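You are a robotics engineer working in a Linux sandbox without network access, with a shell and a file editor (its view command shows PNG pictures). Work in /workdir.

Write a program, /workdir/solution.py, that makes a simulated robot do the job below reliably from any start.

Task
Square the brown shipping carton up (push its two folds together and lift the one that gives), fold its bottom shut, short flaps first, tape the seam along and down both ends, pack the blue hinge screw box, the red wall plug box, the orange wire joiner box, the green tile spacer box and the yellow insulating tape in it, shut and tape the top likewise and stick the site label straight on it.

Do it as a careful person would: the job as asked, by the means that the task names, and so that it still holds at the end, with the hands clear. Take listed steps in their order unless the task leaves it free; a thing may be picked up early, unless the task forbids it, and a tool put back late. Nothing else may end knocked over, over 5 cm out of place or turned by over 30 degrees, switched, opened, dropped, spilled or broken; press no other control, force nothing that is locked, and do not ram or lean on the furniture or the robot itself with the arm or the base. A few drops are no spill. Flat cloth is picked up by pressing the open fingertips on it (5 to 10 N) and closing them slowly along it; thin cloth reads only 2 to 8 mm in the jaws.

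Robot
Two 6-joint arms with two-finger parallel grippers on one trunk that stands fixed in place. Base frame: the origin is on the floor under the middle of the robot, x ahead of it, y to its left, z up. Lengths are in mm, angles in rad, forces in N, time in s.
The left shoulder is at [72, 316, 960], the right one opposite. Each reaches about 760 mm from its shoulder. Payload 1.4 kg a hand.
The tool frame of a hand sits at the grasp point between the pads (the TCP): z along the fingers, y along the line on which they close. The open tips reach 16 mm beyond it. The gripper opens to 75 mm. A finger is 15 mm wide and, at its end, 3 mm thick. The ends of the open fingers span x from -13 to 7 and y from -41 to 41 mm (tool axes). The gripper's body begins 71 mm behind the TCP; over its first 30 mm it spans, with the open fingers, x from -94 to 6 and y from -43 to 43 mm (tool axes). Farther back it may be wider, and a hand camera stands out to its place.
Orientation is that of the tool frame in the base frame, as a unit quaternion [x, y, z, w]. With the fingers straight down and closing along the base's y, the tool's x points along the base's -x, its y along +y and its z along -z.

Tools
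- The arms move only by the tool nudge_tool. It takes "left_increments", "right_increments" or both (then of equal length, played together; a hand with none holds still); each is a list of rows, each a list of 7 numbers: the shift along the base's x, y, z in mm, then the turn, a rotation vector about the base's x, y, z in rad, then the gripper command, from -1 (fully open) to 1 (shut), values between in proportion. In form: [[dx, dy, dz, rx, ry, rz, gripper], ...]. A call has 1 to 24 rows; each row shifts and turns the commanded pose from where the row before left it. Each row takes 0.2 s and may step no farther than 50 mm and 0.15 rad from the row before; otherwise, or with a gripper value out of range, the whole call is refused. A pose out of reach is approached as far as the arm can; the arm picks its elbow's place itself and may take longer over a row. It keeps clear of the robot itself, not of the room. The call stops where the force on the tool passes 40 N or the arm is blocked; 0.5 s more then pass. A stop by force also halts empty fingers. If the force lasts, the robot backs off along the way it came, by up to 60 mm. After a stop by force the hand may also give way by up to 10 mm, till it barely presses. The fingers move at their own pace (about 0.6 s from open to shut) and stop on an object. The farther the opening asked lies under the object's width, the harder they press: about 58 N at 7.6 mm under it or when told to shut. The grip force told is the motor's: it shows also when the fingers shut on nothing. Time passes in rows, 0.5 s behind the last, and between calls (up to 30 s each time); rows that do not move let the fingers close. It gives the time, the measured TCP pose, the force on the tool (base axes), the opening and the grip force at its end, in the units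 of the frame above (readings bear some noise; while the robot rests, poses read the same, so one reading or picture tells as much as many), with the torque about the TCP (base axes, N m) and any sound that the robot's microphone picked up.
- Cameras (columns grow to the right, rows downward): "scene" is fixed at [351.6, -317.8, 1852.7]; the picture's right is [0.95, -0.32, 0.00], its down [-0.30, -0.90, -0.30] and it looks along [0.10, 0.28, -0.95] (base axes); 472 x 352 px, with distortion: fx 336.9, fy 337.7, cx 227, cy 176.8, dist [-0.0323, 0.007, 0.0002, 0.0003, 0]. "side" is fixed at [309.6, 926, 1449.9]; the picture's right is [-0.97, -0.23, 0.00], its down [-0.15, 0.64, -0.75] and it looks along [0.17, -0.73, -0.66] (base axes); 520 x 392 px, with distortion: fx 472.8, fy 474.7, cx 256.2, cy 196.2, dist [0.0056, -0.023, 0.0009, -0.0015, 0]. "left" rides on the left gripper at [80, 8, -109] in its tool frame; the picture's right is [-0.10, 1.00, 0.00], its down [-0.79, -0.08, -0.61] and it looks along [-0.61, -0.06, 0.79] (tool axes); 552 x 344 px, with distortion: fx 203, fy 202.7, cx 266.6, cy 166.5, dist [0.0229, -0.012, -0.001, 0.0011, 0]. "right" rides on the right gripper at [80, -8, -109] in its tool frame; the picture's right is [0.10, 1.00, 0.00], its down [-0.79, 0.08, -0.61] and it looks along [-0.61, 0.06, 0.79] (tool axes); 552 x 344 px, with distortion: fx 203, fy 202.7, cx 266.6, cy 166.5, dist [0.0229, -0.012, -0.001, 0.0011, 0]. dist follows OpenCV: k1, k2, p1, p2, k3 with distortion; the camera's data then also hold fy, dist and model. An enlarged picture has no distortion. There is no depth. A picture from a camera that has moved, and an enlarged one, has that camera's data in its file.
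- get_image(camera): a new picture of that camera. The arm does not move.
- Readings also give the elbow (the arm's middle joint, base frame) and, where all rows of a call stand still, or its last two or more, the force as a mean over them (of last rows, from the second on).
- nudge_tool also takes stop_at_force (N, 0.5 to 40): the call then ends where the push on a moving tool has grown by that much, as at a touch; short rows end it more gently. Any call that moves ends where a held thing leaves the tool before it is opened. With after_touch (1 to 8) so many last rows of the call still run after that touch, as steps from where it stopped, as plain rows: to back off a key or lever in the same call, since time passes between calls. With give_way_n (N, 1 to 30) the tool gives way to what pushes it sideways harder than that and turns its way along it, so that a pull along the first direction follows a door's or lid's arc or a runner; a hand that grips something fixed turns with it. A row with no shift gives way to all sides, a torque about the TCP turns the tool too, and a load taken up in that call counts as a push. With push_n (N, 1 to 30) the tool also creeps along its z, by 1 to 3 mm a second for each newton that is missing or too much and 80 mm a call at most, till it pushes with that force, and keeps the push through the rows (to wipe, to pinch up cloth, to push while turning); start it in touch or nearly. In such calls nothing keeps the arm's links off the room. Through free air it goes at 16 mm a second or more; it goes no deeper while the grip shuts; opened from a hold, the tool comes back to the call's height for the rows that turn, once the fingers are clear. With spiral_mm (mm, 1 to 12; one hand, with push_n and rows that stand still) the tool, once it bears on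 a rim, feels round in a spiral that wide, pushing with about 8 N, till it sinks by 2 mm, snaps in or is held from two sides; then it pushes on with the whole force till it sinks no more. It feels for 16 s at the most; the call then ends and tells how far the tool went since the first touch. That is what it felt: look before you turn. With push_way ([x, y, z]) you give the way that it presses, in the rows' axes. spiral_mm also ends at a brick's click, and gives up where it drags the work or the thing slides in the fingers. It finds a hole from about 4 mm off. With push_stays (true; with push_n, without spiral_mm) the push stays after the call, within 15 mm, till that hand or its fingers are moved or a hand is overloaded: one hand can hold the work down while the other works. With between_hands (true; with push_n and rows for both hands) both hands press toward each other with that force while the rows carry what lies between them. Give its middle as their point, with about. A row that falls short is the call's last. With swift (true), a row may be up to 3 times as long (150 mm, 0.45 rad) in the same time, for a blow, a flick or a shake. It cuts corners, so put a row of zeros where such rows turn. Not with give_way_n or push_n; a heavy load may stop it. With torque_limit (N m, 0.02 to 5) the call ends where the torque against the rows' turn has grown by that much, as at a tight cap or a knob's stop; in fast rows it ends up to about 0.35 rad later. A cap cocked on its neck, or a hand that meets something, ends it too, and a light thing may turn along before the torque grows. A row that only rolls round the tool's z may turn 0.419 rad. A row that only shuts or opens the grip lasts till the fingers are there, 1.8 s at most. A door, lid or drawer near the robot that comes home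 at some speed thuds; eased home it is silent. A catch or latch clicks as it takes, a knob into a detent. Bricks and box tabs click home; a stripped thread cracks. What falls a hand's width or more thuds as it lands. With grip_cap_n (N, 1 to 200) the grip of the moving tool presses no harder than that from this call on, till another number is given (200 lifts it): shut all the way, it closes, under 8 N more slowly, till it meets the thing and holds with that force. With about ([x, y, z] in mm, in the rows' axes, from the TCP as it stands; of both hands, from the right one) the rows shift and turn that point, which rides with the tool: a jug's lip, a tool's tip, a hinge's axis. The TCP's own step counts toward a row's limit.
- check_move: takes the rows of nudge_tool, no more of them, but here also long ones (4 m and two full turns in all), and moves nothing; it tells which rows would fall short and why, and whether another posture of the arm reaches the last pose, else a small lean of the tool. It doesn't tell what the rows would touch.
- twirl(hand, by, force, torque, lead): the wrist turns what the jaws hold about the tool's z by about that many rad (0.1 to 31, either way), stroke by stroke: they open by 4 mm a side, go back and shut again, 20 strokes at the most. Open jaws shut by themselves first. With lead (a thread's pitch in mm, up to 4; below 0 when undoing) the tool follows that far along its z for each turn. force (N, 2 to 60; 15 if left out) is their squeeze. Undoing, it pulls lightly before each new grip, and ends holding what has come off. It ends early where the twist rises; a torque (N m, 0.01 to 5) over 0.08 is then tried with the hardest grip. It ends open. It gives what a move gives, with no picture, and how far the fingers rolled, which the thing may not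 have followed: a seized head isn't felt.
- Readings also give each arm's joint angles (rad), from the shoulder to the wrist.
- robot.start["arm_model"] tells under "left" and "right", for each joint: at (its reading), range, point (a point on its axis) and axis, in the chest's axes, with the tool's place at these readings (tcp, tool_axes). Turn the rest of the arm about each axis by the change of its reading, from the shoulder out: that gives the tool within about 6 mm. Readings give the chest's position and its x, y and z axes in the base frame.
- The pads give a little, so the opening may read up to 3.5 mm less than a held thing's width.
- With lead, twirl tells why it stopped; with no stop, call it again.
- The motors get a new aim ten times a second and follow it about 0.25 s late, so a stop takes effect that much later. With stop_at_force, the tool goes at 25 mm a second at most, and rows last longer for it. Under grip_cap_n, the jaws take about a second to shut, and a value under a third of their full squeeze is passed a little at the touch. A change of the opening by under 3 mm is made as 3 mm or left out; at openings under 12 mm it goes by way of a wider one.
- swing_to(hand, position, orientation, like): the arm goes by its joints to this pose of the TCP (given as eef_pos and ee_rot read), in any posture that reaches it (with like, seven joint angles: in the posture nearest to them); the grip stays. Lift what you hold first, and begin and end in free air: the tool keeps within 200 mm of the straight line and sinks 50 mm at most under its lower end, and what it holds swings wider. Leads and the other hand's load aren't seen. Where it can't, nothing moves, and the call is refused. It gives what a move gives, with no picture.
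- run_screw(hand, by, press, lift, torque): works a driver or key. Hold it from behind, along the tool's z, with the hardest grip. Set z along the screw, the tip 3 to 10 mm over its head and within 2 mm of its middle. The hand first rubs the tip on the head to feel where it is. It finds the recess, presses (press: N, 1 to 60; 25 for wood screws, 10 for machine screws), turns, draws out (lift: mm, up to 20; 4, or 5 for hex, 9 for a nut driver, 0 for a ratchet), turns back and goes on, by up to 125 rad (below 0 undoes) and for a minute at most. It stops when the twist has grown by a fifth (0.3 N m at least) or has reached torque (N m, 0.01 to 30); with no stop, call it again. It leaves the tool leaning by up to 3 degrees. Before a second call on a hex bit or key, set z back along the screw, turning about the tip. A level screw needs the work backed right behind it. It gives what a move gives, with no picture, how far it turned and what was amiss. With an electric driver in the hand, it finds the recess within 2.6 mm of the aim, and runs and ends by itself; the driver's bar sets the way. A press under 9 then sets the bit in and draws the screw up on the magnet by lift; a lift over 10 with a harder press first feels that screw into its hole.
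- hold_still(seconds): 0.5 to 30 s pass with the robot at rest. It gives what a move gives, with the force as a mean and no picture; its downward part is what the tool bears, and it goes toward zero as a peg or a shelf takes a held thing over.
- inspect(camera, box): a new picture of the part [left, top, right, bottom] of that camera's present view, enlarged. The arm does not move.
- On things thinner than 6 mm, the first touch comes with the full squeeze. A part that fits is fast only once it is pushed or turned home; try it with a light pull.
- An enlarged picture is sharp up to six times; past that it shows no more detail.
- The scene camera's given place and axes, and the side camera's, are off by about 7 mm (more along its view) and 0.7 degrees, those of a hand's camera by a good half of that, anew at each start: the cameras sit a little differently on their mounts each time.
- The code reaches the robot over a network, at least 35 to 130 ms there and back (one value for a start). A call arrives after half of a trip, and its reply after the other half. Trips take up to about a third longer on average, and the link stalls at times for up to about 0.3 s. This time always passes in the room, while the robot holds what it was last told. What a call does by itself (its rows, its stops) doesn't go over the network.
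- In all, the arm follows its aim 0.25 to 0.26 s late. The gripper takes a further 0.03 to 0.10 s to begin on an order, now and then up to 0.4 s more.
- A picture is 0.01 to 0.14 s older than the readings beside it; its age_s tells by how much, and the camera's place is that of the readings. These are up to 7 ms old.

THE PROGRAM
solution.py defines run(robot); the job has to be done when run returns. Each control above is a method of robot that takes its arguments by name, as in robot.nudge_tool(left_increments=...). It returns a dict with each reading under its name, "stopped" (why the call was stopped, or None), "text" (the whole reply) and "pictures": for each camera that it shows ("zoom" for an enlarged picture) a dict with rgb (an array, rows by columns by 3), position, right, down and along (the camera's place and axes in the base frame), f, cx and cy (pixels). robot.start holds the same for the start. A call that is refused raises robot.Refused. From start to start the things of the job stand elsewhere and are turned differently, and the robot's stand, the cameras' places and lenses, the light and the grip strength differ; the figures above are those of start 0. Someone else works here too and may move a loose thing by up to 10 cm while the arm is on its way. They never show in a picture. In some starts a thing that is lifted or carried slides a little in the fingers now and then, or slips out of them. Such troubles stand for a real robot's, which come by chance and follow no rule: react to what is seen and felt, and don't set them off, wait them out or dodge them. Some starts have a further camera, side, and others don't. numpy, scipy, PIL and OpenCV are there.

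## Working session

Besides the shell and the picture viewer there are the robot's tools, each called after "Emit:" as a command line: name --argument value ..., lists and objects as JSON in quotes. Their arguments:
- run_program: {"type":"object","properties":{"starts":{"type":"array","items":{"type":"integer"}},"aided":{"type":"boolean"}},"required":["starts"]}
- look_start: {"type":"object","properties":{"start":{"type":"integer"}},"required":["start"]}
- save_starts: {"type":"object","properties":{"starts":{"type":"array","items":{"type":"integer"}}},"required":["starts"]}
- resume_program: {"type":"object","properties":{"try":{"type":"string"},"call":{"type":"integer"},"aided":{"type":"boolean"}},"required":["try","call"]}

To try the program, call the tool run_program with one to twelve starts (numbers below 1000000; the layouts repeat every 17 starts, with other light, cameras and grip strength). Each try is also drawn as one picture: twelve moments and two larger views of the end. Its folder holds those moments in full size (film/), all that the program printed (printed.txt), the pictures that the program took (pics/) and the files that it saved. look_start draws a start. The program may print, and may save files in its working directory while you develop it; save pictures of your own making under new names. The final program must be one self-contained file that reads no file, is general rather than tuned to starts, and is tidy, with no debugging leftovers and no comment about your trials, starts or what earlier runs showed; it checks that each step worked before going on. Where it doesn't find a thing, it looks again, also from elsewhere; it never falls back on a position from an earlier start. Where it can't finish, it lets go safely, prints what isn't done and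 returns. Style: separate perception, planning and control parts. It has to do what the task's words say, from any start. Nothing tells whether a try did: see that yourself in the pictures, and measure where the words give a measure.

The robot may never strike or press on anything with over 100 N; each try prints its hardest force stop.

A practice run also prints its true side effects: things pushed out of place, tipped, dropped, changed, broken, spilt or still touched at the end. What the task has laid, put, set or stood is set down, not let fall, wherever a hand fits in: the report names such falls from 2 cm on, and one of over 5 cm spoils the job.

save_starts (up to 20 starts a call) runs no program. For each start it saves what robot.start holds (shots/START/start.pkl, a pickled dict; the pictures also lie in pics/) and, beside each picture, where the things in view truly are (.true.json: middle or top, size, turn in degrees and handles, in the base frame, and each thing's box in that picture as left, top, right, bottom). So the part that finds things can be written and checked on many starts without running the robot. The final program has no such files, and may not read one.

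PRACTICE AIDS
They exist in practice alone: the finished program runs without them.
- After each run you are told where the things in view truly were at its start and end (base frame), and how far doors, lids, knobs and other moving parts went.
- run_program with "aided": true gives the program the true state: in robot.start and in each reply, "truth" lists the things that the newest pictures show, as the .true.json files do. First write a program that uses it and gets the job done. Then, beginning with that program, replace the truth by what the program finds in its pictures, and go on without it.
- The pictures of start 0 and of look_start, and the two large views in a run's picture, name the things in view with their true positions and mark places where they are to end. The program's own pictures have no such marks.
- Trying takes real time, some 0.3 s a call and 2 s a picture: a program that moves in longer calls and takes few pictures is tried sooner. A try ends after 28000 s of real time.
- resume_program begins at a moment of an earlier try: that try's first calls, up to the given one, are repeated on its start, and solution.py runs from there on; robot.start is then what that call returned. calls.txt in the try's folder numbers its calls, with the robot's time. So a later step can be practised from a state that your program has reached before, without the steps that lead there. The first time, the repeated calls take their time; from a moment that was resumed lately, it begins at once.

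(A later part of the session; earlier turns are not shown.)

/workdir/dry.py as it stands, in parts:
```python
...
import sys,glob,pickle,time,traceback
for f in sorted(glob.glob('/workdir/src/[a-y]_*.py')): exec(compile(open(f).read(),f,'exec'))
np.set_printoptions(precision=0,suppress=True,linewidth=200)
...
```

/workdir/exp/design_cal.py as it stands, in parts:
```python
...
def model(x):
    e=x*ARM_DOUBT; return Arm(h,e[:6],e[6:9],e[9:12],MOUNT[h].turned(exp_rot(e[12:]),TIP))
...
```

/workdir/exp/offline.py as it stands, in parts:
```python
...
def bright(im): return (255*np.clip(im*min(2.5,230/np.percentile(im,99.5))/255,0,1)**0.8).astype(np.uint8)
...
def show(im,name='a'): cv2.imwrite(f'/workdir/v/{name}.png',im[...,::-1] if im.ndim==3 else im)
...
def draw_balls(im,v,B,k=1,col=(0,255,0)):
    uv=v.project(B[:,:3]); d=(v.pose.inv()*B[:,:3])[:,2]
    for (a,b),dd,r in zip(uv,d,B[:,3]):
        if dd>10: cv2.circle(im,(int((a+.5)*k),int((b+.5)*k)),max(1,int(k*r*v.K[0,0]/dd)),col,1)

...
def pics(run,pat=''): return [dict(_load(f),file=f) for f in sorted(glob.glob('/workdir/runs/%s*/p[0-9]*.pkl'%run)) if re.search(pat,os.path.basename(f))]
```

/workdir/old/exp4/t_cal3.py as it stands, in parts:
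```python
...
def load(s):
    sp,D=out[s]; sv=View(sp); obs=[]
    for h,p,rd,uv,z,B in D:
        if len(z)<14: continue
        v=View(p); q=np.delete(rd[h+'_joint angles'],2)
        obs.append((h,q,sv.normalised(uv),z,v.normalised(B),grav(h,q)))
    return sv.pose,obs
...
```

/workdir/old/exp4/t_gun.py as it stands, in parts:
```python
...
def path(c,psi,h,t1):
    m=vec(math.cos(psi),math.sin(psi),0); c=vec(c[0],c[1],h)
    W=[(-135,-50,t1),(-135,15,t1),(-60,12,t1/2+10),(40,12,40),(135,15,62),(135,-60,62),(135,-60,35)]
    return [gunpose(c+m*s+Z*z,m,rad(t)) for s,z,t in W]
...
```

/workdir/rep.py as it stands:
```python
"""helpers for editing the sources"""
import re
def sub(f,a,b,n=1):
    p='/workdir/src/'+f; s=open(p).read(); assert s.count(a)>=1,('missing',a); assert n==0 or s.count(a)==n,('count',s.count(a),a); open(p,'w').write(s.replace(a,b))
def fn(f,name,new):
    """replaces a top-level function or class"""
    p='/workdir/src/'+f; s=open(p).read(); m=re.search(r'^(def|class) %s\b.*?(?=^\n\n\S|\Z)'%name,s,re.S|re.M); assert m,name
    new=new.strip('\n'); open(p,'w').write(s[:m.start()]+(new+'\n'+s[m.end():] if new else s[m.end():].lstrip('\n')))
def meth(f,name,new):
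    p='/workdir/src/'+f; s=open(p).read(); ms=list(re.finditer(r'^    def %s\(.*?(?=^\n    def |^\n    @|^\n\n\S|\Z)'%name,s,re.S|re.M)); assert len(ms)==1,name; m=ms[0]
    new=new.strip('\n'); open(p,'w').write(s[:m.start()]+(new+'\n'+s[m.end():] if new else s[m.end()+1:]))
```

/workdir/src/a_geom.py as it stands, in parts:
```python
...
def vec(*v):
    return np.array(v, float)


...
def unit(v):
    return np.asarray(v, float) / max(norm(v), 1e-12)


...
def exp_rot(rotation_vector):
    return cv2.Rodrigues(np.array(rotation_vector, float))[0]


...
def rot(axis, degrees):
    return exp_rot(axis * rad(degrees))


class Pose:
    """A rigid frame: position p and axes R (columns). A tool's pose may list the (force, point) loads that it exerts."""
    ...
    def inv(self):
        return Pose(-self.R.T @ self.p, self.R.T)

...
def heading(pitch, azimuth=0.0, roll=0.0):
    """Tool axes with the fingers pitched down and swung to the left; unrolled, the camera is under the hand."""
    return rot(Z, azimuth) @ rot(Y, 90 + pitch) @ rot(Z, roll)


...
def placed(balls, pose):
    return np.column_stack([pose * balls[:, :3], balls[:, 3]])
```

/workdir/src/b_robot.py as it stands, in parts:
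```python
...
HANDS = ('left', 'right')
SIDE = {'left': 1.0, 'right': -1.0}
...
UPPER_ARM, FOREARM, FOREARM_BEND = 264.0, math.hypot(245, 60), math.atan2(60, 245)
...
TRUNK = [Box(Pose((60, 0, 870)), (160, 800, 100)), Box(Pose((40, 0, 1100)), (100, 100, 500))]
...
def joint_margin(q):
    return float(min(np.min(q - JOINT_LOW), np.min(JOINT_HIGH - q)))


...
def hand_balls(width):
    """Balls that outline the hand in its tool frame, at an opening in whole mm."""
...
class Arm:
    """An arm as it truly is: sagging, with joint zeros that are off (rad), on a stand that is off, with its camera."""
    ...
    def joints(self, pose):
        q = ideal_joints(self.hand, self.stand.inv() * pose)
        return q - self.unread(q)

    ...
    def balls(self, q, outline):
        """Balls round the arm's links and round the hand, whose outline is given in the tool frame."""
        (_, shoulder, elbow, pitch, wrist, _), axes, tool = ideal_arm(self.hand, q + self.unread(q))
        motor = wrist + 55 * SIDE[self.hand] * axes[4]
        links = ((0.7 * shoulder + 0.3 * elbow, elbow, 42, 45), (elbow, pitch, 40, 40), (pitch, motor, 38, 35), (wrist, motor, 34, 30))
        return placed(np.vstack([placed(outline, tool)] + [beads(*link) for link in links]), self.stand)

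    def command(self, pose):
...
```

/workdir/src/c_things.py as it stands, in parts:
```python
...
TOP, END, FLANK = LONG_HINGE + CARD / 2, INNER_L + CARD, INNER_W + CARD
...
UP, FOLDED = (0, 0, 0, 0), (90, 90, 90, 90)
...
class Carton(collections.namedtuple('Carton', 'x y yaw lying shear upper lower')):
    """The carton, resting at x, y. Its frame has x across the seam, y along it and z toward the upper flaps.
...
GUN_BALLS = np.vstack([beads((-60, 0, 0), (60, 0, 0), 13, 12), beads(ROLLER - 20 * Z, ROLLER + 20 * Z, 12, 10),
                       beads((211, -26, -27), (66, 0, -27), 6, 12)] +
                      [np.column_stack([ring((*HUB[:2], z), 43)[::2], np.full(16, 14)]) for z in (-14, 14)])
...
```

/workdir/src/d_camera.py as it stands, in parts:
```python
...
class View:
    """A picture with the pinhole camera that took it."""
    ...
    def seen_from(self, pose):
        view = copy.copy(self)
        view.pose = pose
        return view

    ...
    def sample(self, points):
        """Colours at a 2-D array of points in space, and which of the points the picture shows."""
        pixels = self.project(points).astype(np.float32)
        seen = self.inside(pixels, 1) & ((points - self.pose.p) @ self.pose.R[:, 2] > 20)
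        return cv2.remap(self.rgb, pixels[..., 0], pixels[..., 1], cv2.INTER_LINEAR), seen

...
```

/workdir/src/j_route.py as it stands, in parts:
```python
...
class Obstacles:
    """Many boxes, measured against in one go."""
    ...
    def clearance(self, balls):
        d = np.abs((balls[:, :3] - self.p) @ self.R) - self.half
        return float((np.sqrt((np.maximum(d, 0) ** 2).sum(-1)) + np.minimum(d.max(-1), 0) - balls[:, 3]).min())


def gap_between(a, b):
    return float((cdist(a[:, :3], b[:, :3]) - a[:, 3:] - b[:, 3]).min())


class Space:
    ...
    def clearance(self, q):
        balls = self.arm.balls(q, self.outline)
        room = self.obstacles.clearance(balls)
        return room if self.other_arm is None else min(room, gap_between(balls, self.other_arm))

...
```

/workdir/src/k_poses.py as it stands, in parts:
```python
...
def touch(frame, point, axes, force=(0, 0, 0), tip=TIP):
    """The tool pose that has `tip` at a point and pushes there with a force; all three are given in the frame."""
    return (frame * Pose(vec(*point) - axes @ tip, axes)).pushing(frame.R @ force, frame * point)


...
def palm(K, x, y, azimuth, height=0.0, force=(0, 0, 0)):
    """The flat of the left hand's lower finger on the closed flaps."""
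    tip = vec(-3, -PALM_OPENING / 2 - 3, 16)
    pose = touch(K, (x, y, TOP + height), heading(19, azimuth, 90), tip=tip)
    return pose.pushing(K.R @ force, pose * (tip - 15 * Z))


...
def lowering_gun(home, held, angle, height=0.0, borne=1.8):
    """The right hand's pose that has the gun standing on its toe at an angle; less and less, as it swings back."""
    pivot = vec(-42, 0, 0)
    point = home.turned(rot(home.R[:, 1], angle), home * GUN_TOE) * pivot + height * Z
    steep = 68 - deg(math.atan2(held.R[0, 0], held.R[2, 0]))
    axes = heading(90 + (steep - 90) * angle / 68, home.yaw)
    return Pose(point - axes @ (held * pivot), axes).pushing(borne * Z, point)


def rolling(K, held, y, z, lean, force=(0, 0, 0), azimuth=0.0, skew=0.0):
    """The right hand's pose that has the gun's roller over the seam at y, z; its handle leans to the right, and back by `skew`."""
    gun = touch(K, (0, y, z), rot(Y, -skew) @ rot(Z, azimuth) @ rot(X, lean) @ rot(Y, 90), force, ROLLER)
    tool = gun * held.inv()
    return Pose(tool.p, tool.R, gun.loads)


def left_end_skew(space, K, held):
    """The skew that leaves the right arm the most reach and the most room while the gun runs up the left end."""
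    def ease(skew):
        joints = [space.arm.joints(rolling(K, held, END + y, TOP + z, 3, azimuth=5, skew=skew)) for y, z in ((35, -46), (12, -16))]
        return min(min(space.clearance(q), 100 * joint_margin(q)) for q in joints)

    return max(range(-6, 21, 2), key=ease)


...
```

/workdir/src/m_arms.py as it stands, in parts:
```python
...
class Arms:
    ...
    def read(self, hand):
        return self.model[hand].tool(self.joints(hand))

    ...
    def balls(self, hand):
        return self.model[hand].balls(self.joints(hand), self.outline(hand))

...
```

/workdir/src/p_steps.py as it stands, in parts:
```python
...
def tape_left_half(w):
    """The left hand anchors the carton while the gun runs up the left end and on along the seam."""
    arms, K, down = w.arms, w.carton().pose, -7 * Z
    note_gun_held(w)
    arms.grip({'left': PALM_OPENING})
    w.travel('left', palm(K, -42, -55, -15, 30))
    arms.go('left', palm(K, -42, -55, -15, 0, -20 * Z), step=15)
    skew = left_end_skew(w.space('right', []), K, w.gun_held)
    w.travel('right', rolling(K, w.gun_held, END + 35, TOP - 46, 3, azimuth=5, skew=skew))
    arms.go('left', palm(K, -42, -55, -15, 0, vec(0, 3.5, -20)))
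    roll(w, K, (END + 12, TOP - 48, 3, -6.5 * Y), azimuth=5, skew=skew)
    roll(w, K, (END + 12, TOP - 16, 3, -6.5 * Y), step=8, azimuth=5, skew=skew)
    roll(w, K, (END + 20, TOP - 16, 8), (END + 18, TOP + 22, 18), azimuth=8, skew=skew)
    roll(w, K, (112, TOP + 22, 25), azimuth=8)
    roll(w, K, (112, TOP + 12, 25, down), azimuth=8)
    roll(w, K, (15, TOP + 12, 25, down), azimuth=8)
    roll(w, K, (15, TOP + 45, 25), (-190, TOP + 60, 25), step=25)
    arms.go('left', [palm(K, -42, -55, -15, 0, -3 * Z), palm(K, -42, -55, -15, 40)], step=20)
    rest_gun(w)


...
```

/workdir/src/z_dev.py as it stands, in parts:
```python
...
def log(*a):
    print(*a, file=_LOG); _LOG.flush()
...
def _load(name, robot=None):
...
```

View /workdir/v/a.png

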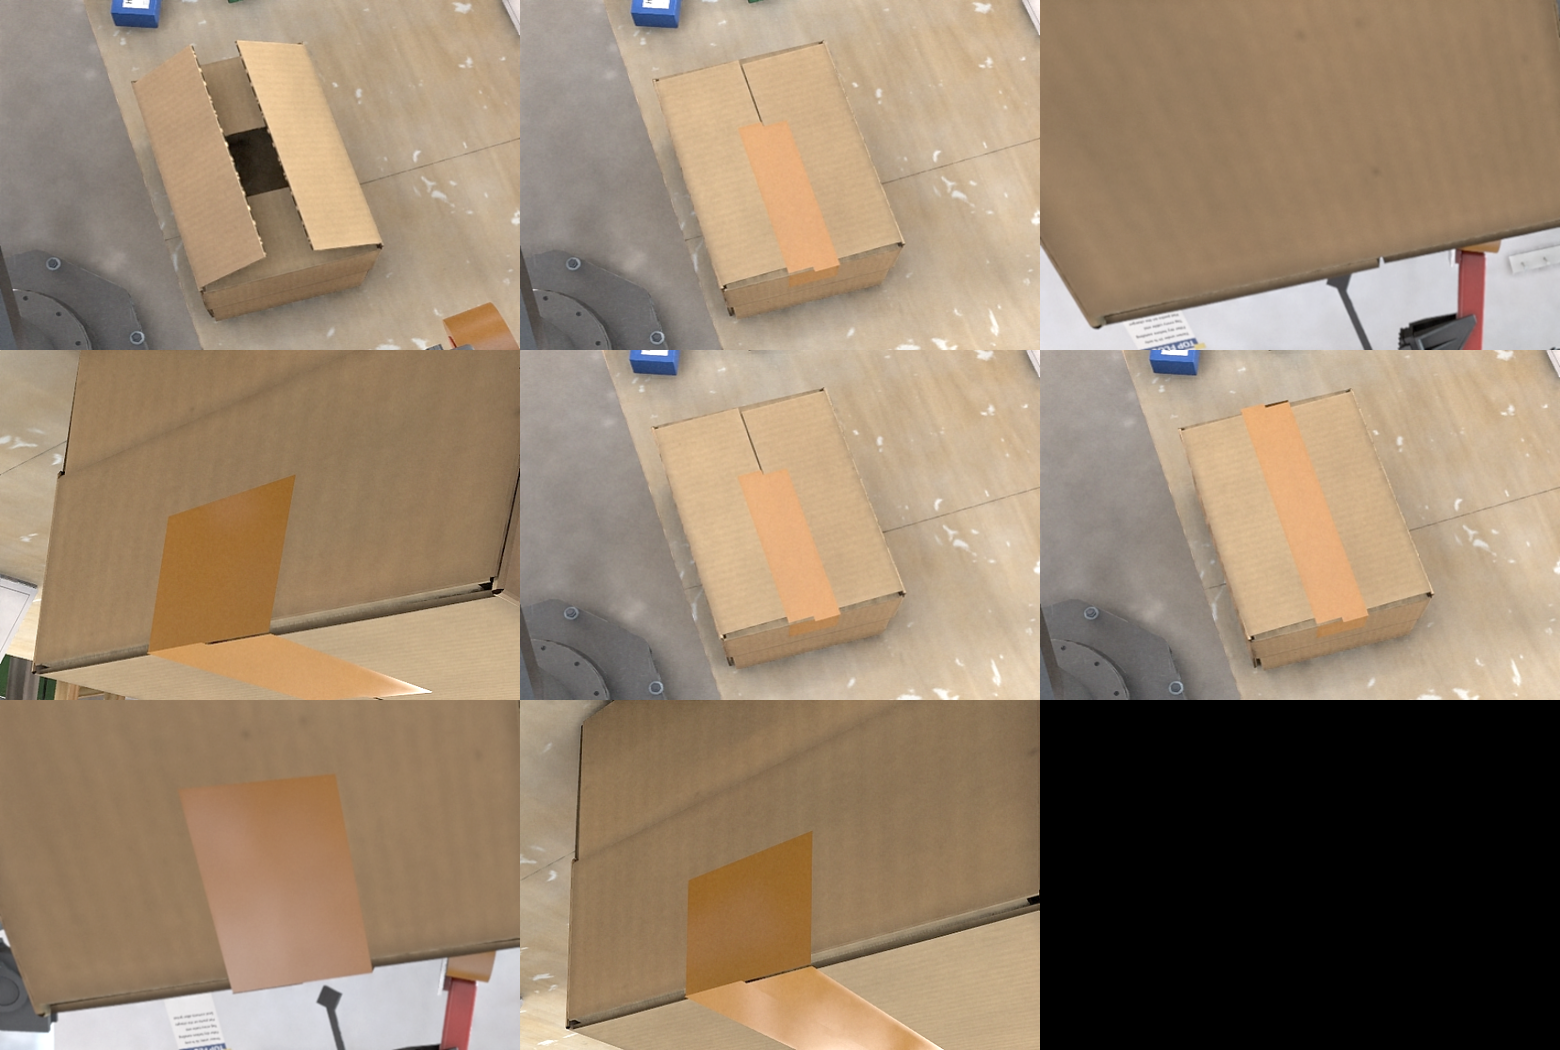

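```bash
cd /workdir; cat > /tmp/a.py <<'E'
exec(open('/workdir/exp/offline.py').read())
np.set_printoptions(precision=2,suppress=True)
w=_load(glob.glob('/workdir/runs/064_start0/ck_38*')[0]); cams=w[4]; w=w[2]
H=pickle.load(open('/workdir/runs/064_start0/hist.pkl','rb'))
for n,name,at,kw,r in H:
    if n in (166,167,168,169,170):
        q={h:np.delete(np.array(r[h+'_joint angles']),2) for h in HANDS}
        out={'left':hand_balls(60),'right':np.vstack([hand_balls(22),placed(GUN_BALLS,w.gun_held)])}
        B={h:w.arms.model[h].balls(q[h],out[h]) for h in HANDS}
        D=cdist(B['left'][:,:3],B['right'][:,:3])-B['left'][:,3:]-B['right'][:,3]; i,j=np.unravel_index(D.argmin(),D.shape)
        print(n,round(D.min()),i-len(out['left']),j-len(out['right']),B['left'][i].round(),B['right'][j].round(),q['left'],q['right'], r['left_elbow'],r['right_elbow'])
        if n==166:
            for h in HANDS: print(B[h][len(out[h]):].round().astype(int).tolist())
E
python3 /tmp/a.py; ls runs/064_start0/film; grep -n -E '^ *(16[4-9])' runs/064_start0/calls.txt | cut -c1-100
```

```text
166 47 11 10 [ 177.   49. 1097.   40.] [ 203.   -6. 1209.   40.] [ 1.14  0.41  2.02 -0.33  2.38 -1.12] [1.1  0.72 0.71 0.61 2.52 0.41] [112.2, 186.8, 1201.9] [147.7, -127.0, 1158.7]
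[[85, 249, 1033, 42], [91, 236, 1067, 42], [97, 222, 1101, 42], [102, 208, 1135, 42], [108, 195, 1169, 42], [114, 181, 1202, 42], [114, 181, 1202, 40], [126, 155, 1181, 40], [139, 128, 1160, 40], [151, 102, 1139, 40], [164, 76, 1118, 40], [177, 49, 1097, 40], [189, 23, 1076, 40], [202, -3, 1055, 40], [202, -3, 1055, 38], [215, -31, 1057, 38], [227, -59, 1060, 38], [240, -87, 1062, 38], [229, -60, 1016, 34], [235, -73, 1039, 34], [240, -87, 1062, 34]]
[[89, -235, 1017, 42], [100, -213, 1045, 42], [111, -191, 1073, 42], [121, -169, 1100, 42], [132, -147, 1128, 42], [143, -125, 1156, 42], [143, -125, 1156, 40], [158, -95, 1169, 40], [173, -65, 1182, 40], [188, -36, 1195, 40], [203, -6, 1209, 40], [218, 24, 1222, 40], [233, 54, 1235, 40], [248, 84, 1248, 40], [248, 84, 1248, 38], [262, 111, 1253, 38], [276, 138, 1259, 38], [289, 165, 1264, 38], [279, 143, 1215, 34], [284, 154, 1240, 34], [289, 165, 1264, 34]]
167 47 11 10 [ 177.   50. 1097.   40.] [ 203.   -5. 1208.   40.] [ 1.14  0.41  2.02 -0.33  2.39 -1.12] [1.1  0.72 0.71 0.61 2.52 0.41] [112.2, 186.8, 1201.9] [148.0, -127.1, 1157.8]
168 48 -1 -64 [ 303.   58. 1014.   20.] [ 284.  121. 1073.   20.] [ 1.14  0.41  2.02 -0.33  2.39 -1.12] [1.09 0.58 0.96 0.5  2.54 0.39] [112.2, 186.8, 1201.9] [136.0, -155.1, 1180.9]
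169 63 10 -64 [ 164.   76. 1117.   40.] [ 279.  119. 1105.   20.] [ 1.14  0.41  2.02 -0.33  2.39 -1.12] [1.09 0.64 0.73 0.68 2.52 0.39] [112.2, 186.8, 1201.9] [140.9, -143.1, 1172.0]
170 58 11 -64 [ 176.   50. 1096.   40.] [ 284.   70. 1141.   20.] [ 1.14  0.41  2.02 -0.33  2.39 -1.12] [0.97 0.28 1.18 0.44 2.27 0.5 ] [112.2, 186.8, 1201.9] [112.9, -222.1, 1212.9]
00_301s.png
01_317s.png
02_338s.png
03_338s.png
04_356s.png
05_378s.png
06_401s.png
07_423s.png
08_445s.png
09_445s.png
10_456s.png
11_463s.png
164:164 391.9 s nudge_tool
165:165 394.7 s nudge_tool
166:166 401.4 s nudge_tool
167:167 402.2 s nudge_tool
168:168 404.4 s nudge_tool
169:169 406.0 s nudge_tool
```

```bash
cd /workdir; cat > /tmp/a.py <<'E'
exec(open('/workdir/exp/offline.py').read())
im=cv2.imread('/workdir/runs/064_start0/film/06_401s.png')[...,::-1]; print(im.shape)
w=_load(glob.glob('/workdir/runs/064_start0/ck_38*')[0]); cams=w[4]; w=w[2]
H=pickle.load(open('/workdir/runs/064_start0/hist.pkl','rb'))
r=[h[4] for h in H if h[0]==166][0]
q={h:np.delete(np.array(r[h+'_joint angles']),2) for h in HANDS}
k=3; a=cv2.resize(bright(im),None,fx=k,fy=k,interpolation=cv2.INTER_CUBIC); b=a.copy()
v=w.eyes.lenses['scene'].seen_from(w.eyes.scene) if im.shape[1]==472 else View(cams['side'])
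for h,c in zip(HANDS,((0,255,0),(255,0,0))): draw_balls(b,v,w.arms.model[h].balls(q[h],hand_balls(40)[-4:]),k,c)
show(np.hstack([a[:,:900],b[:,:900]]))
E
python3 /tmp/a.py
```

```text
(400, 640, 3)
```

View /workdir/v/a.png

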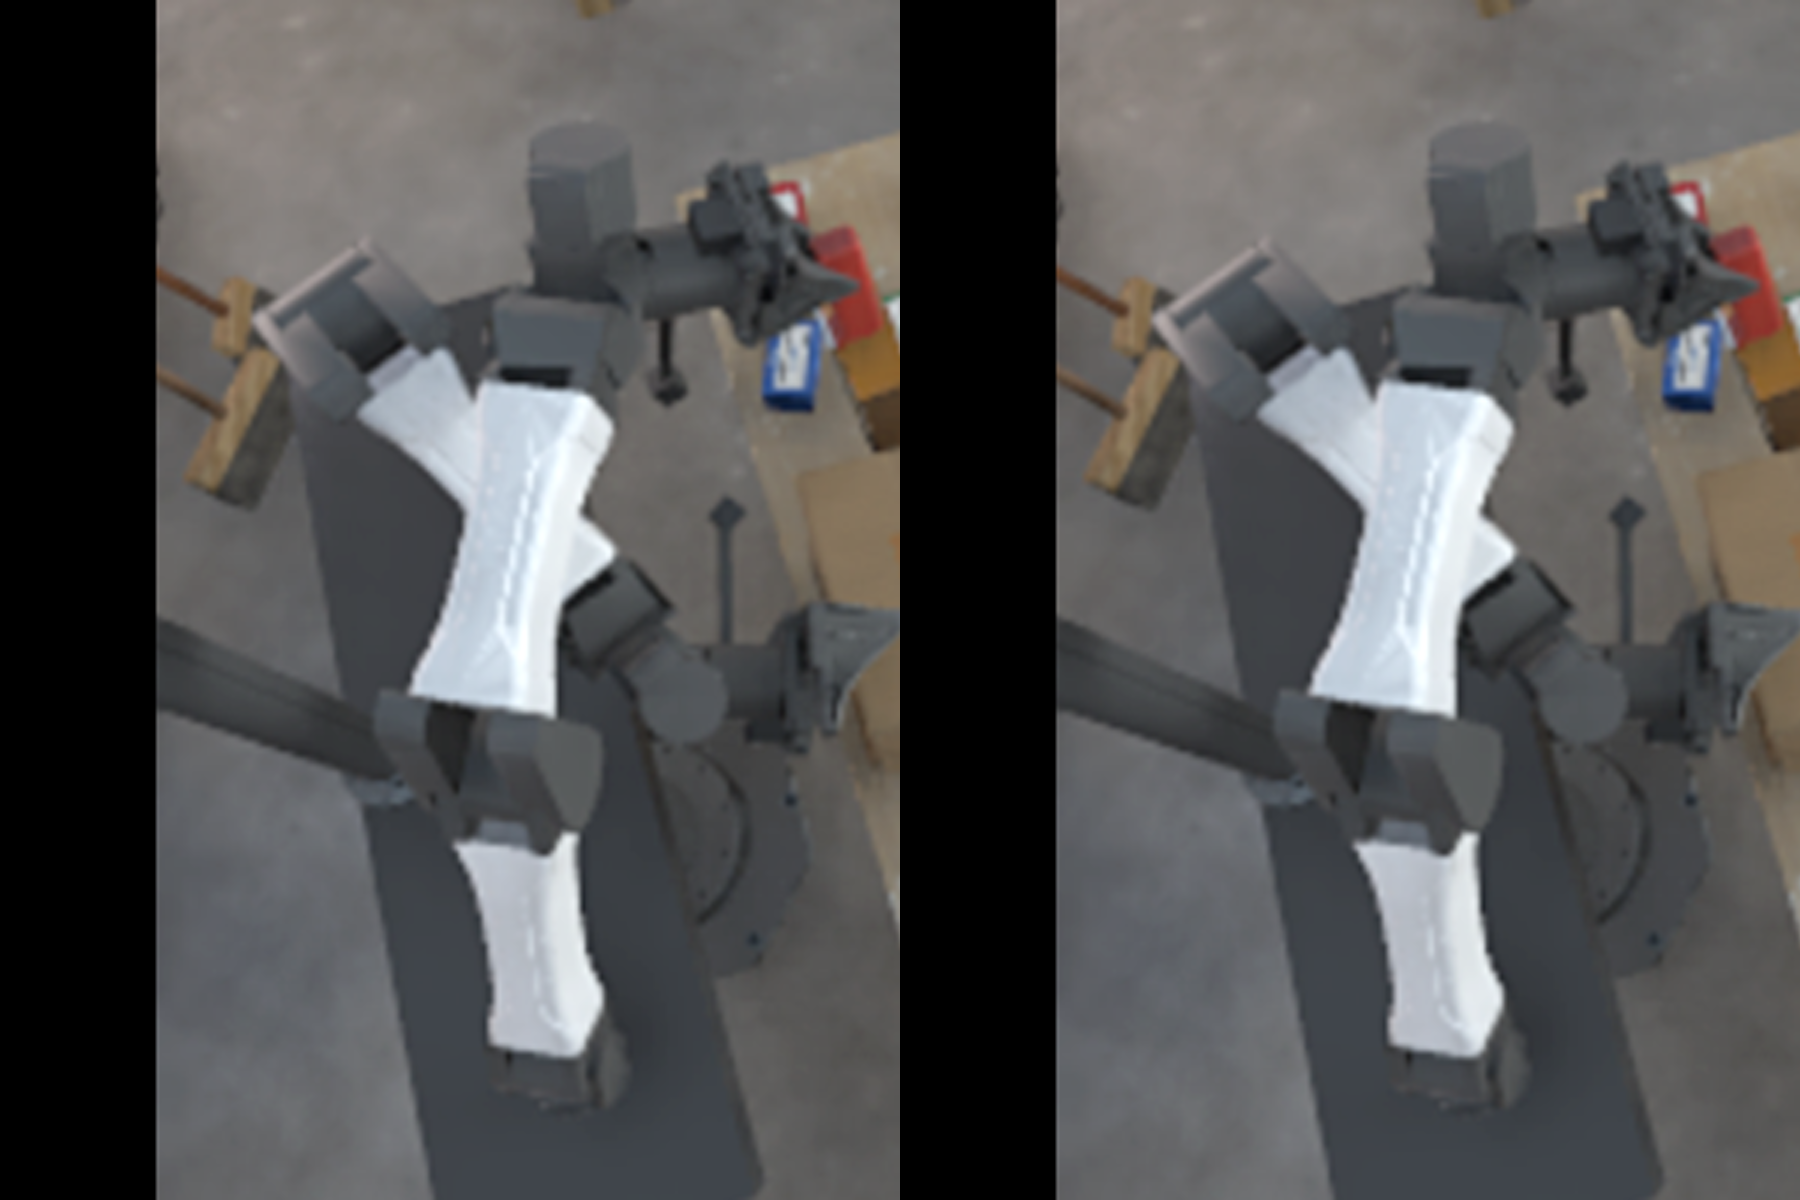

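```bash
cd /workdir; python3 - <<'E'
from rep import *
sub('b_robot.py','''        motor = wrist + 55 * SIDE[self.hand] * axes[4]
        links = ((0.7 * shoulder + 0.3 * elbow, elbow, 42, 45), (elbow, pitch, 40, 40), (pitch, motor, 38, 35), (wrist, motor, 34, 30))''','''        motor = wrist + 55 * SIDE[self.hand] * axes[4]
        bracket = elbow + 60 * exp_rot(-(math.pi / 2 - FOREARM_BEND) * axes[2]) @ unit(pitch - elbow)
        links = ((0.7 * shoulder + 0.3 * elbow, elbow, 46, 45), (elbow, bracket, 56, 30), (bracket, pitch, 50, 40), (elbow, pitch, 44, 60),
                 (pitch, motor, 40, 35), (wrist, motor, 36, 30))''')
E
cat > /tmp/a.py <<'E'
exec(open('/workdir/exp/offline.py').read())
im=cv2.resize(cv2.imread('/workdir/runs/064_start0/film/06_401s.png')[:,52:588,::-1],(472,352))
w=_load(glob.glob('/workdir/runs/064_start0/ck_38*')[0]); cams=w[4]; w=w[2]
H=pickle.load(open('/workdir/runs/064_start0/hist.pkl','rb'))
for n in (165,166,168,169,170):
  r=[h[4] for h in H if h[0]==n][0]
  q={h:np.delete(np.array(r[h+'_joint angles']),2) for h in HANDS}
  B={h:w.arms.model[h].balls(q[h],hand_balls(40)[-1:])[1:] for h in HANDS}
  D=cdist(B['left'][:,:3],B['right'][:,:3])-B['left'][:,3:]-B['right'][:,3]; i,j=np.unravel_index(D.argmin(),D.shape); print(n,D.min(),B['left'][i],B['right'][j])
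  if n==166:
    k=3; a=cv2.resize(bright(im),None,fx=k,fy=k,interpolation=cv2.INTER_CUBIC); b=a.copy()
    v=w.eyes.lenses['scene'].seen_from(w.eyes.scene)
    for h,c in zip(HANDS,((0,255,0),(255,0,0))): draw_balls(b,v,w.arms.model[h].balls(q[h],hand_balls(40)[-12:]),k,c)
    show(b[:,:750])
E
python3 /tmp/a.py
```

```text
165 195.69533594201766 [ 240.1  -86.3 1063.4   40. ] [  54.4 -297.9 1071.5   46. ]
166 7.135737193740567 [ 162.    78.2 1161.2   50. ] [ 227.3   42.4 1229.7   44. ]
168 13.539241394252457 [ 152.    98.6 1187.6   50. ] [ 243.6   63.1 1244.4   50. ]
169 28.502135096332665 [ 152.    98.6 1187.6   50. ] [ 224.3   31.5 1270.    50. ]
170 82.39357131900545 [ 152.    98.6 1187.6   50. ] [ 280.5   32.9 1274.4   36. ]
```

View /workdir/v/a.png

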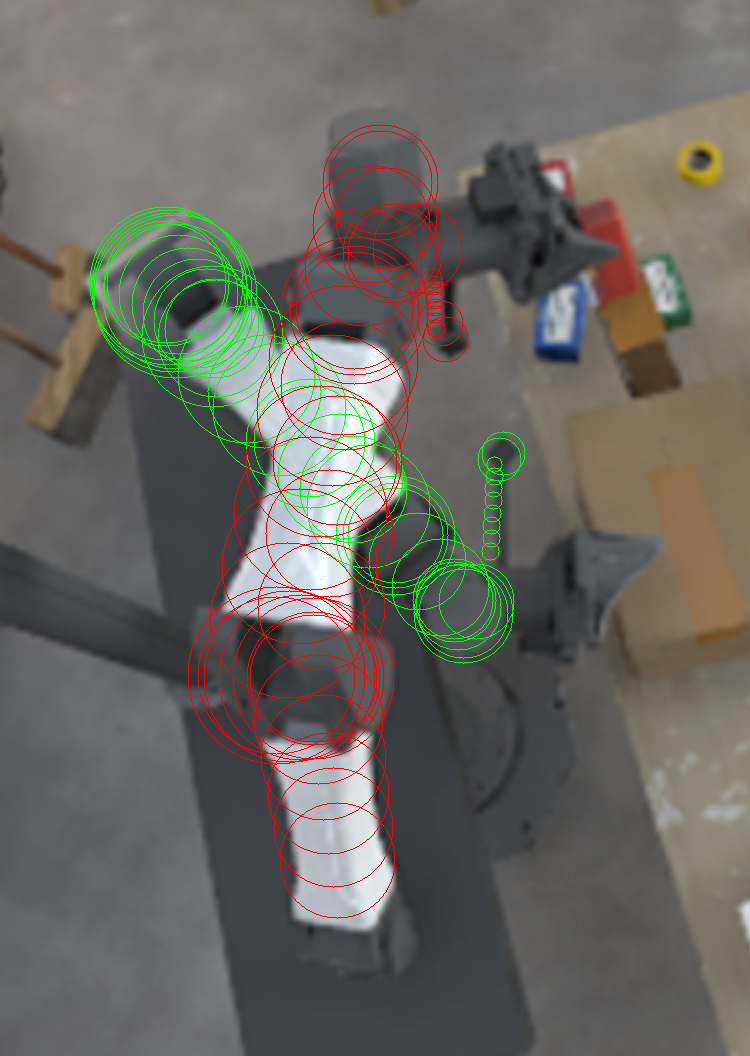

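```bash
cd /workdir; python3 - <<'E'
from rep import *
sub('b_robot.py','(bracket, pitch, 50, 40), (elbow, pitch, 44, 60)','(bracket, pitch, 56, 40), (elbow, pitch, 50, 60)')
E
cat > /tmp/a.py <<'E'
exec(open('/workdir/exp/offline.py').read())
np.set_printoptions(precision=2,suppress=True)
A=Arm('right'); L=Arm('left'); tr=Obstacles(TRUNK)
def palm2(K,x,y,az,roll,pitch=19):
    return touch(K,(x,y,TOP),heading(pitch,az,roll),tip=vec(-3,-np.sign(roll)*33,16))
res={}
cases=[(h,l) for h in (Pose((16,0,12),rot(Y,-16)),Pose((32,0,22),rot(Y,-22))) for l in (UP,FOLDED)]
for ci,(held,lower) in enumerate(cases):
    out=np.vstack([hand_balls(22),placed(GUN_BALLS,held)])
    K=Carton(440,-15,0,False,0,FOLDED,lower).pose; RB={}
    top=[A.balls(A.joints(rolling(K,held,y,TOP+z,25,azimuth=8)),out) for y,z in ((112,12),(60,12),(15,12))]
    for skew in range(-9,16,3):
        qs=[A.joints(rolling(K,held,*st,azimuth=az,skew=skew)) for st,az in (((END+30,TOP-46,3),5),((END+6,TOP-50,3),5),((END+6,TOP-16,3),5),((END+18,TOP+20,18),8))]
        B=np.vstack([A.balls(q,out) for q in qs]+top); m=min(min(map(joint_margin,qs))*150,tr.clearance(B)+15)
        if m>15: RB[skew]=(B,m)
    for x,y,az,roll in itertools.product((-70,-55,-42),(-105,-80,-55,0,50,75,100),range(-75,16,15),(90,-90)):
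        ql=L.joints(palm2(K,x,y,az,roll)); m=150*joint_margin(ql)
        if m<20: continue
        LB=L.balls(ql,hand_balls(60)); m=min(m,tr.clearance(LB)+15)
        res.setdefault((x,y,az,roll),{})[ci]=max((round(min(gap_between(LB,B),mm,m)),sk) for sk,(B,mm) in RB.items())
for k,v in sorted(((k,v) for k,v in res.items() if len(v)==4),key=lambda kv:-min(x[0] for x in kv[1].values()))[:14]: print(k,list(v.values()))
print(res[(-42,-55,-15,90)])
E
time python3 /tmp/a.py
```

```text
(-70, 50, 0, 90) [(19, 0), (19, -6), (19, 6), (19, -3)]
(-70, 0, -30, 90) [(18, 6), (17, -6), (18, 6), (17, -3)]
(-70, 0, -15, 90) [(17, 3), (17, -6), (17, 6), (17, -3)]
(-70, 50, -15, 90) [(17, 3), (17, -6), (17, 6), (17, -3)]
(-70, 75, -15, 90) [(24, 3), (17, -3), (23, 6), (17, 0)]
(-70, 75, 0, 90) [(23, 3), (23, -6), (16, 6), (23, -3)]
(-70, 100, 0, 90) [(19, 3), (19, -6), (14, 6), (19, -3)]
(-55, 75, -15, 90) [(13, 3), (13, -6), (13, 6), (13, -3)]
(-70, -55, -30, 90) [(28, 0), (21, -9), (22, 6), (12, -3)]
(-70, 50, -30, 90) [(18, 3), (12, -3), (10, 6), (12, -3)]
(-70, 100, -15, 90) [(17, 3), (14, -3), (10, 6), (14, 0)]
(-70, 100, 15, 90) [(13, 0), (18, -9), (10, 6), (13, -3)]
(-70, -80, -30, 90) [(17, 0), (17, -9), (13, 6), (8, -3)]
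(-70, -55, -45, 90) [(30, 0), (21, -9), (8, 6), (8, -3)]
{0: (-1, 0), 1: (2, -9), 2: (-2, 6), 3: (-5, -3)}
real	0m11.914s
user	0m7.839s
sys	0m4.246s
```

```bash
cd /workdir; python3 - <<'E'
from rep import *
sub('k_poses.py','return max(range(-6, 21, 2), key=ease)','return max(range(-9, 18, 2), key=ease)')
sub('k_poses.py','''    pivot = vec(-42, 0, 0)
''','''    pivot = (held.inv() * vec(-3, 0, 8))[0] * X
''')
s=open('/workdir/src/e_find.py').read()
s+='''

def tape_cells(K, hand):
    """Middles of the 20 mm lengths of tape that a hand's half of the carton needs: along the seam, and down the end."""
    s = SIDE[hand]
    return K * np.array([(0, s * y, TOP) for y in range(10, 120, 20)]), K * np.array([(0, s * END, TOP - z) for z in (12, 30, 48)])


def shows_tape(view, K, cells):
    """Whether every cell differs in hue or gloss from the bare card to either side of it."""
    along = unit(cells[1] - cells[0])

    def colours(across):
        points = cells[:, None] + np.array([x * K.R[:, 0] + t * along for x in across for t in (-3, 0, 3)])
        return np.median(np.log(view.sample(points)[0] + 5.0), 1)

    red, green, blue = (colours((-15, -12, -9, 9, 12, 15)) - (colours((34, 37, 40)) + colours((-34, -37, -40))) / 2).T
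    return bool(np.all(np.abs(red - green) + 0.5 * np.abs(green - blue) + 0.25 * np.abs(green) > 0.06))
'''
open('/workdir/src/e_find.py','w').write(s)
sub('p_steps.py','palm(K, -42, -55, -15,','palm(K, -66, 0, -25,',0)
E
cat > /tmp/a.py <<'E'
exec(open('/workdir/exp/offline.py').read().replace("exec(compile(open(f).read(),f,'exec'))","exec(compile(open(f).read().replace('return bool(np.all(np.abs(red - green) + 0.5 * np.abs(green - blue) + 0.25 * np.abs(green) > 0.06))','return (100*(np.abs(red - green) + 0.5 * np.abs(green - blue) + 0.25 * np.abs(green))).round()'),f,'exec'))"))
for p in pics(sys.argv[1],'look|carton|taped'):
    c=p['room'].carton; K=c.pose; f=os.path.basename(p['file'])
    if min(c.upper)<80: continue
    if 'scene' in f: print(f,[shows_tape(p['view'],K,tape_cells(K,h)[0]) for h in HANDS])
    else: print(f,shows_tape(p['view'],K,tape_cells(K,'left' if 'left' in f else 'right')[1]))
E
cp /tmp/a.py exp/t_tape.py; python3 /tmp/a.py 064; ./dry.py 0 -s 1 35 | grep -v -E 'rc -|lc -'
```

```text
p0154_carton_scene.pkl [array([17., 19.,  0.,  0.,  1.,  2.]), array([18., 16., 17., 16., 17., 20.])]
p0157_look_left.pkl [1. 1. 1.]
p0159_look_right.pkl [42. 44. 47.]
p0161_carton_scene.pkl [array([20., 19.,  1.,  1.,  1.,  1.]), array([18., 17., 16., 17., 18., 19.])]
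p0178_carton_scene.pkl [array([19., 20., 19., 21., 22., 23.]), array([19., 17., 17., 16., 18., 18.])]
p0181_look_left.pkl [13. 11. 14.]
p0183_look_right.pkl [40. 35. 53.]
== layout 0 calls 287 robot 721 s cpu 27
1 flat at [520. 100.   0.] from [520. 100. -90.]
20 sight_goods:403 lm3 -13
20 pack:419 lm3 -13 lo 3
20 pack:420 lm3 -13 lo -10
20 pack:421 lm3 -13 lo -10
20 pack:421 lm3 -13 lo -10
20 pack:421 lm3 -13 lo -10
20 pack:426 lm3 -13 lo -0
20 pack:428 lm3 -13
22 pack:420 lt -3
22 pack:426 lm3 -5
22 pack:428 lm3 -4
24 fold_short_flap:222 ro 5
24 fold_short_flap:226 ro 5
32 tape_left_half:353 lo 5
32 tape_left_half:356 lo 5
32 tape_left_half:364 lo 5
34 stick_label:452 ro -2
```

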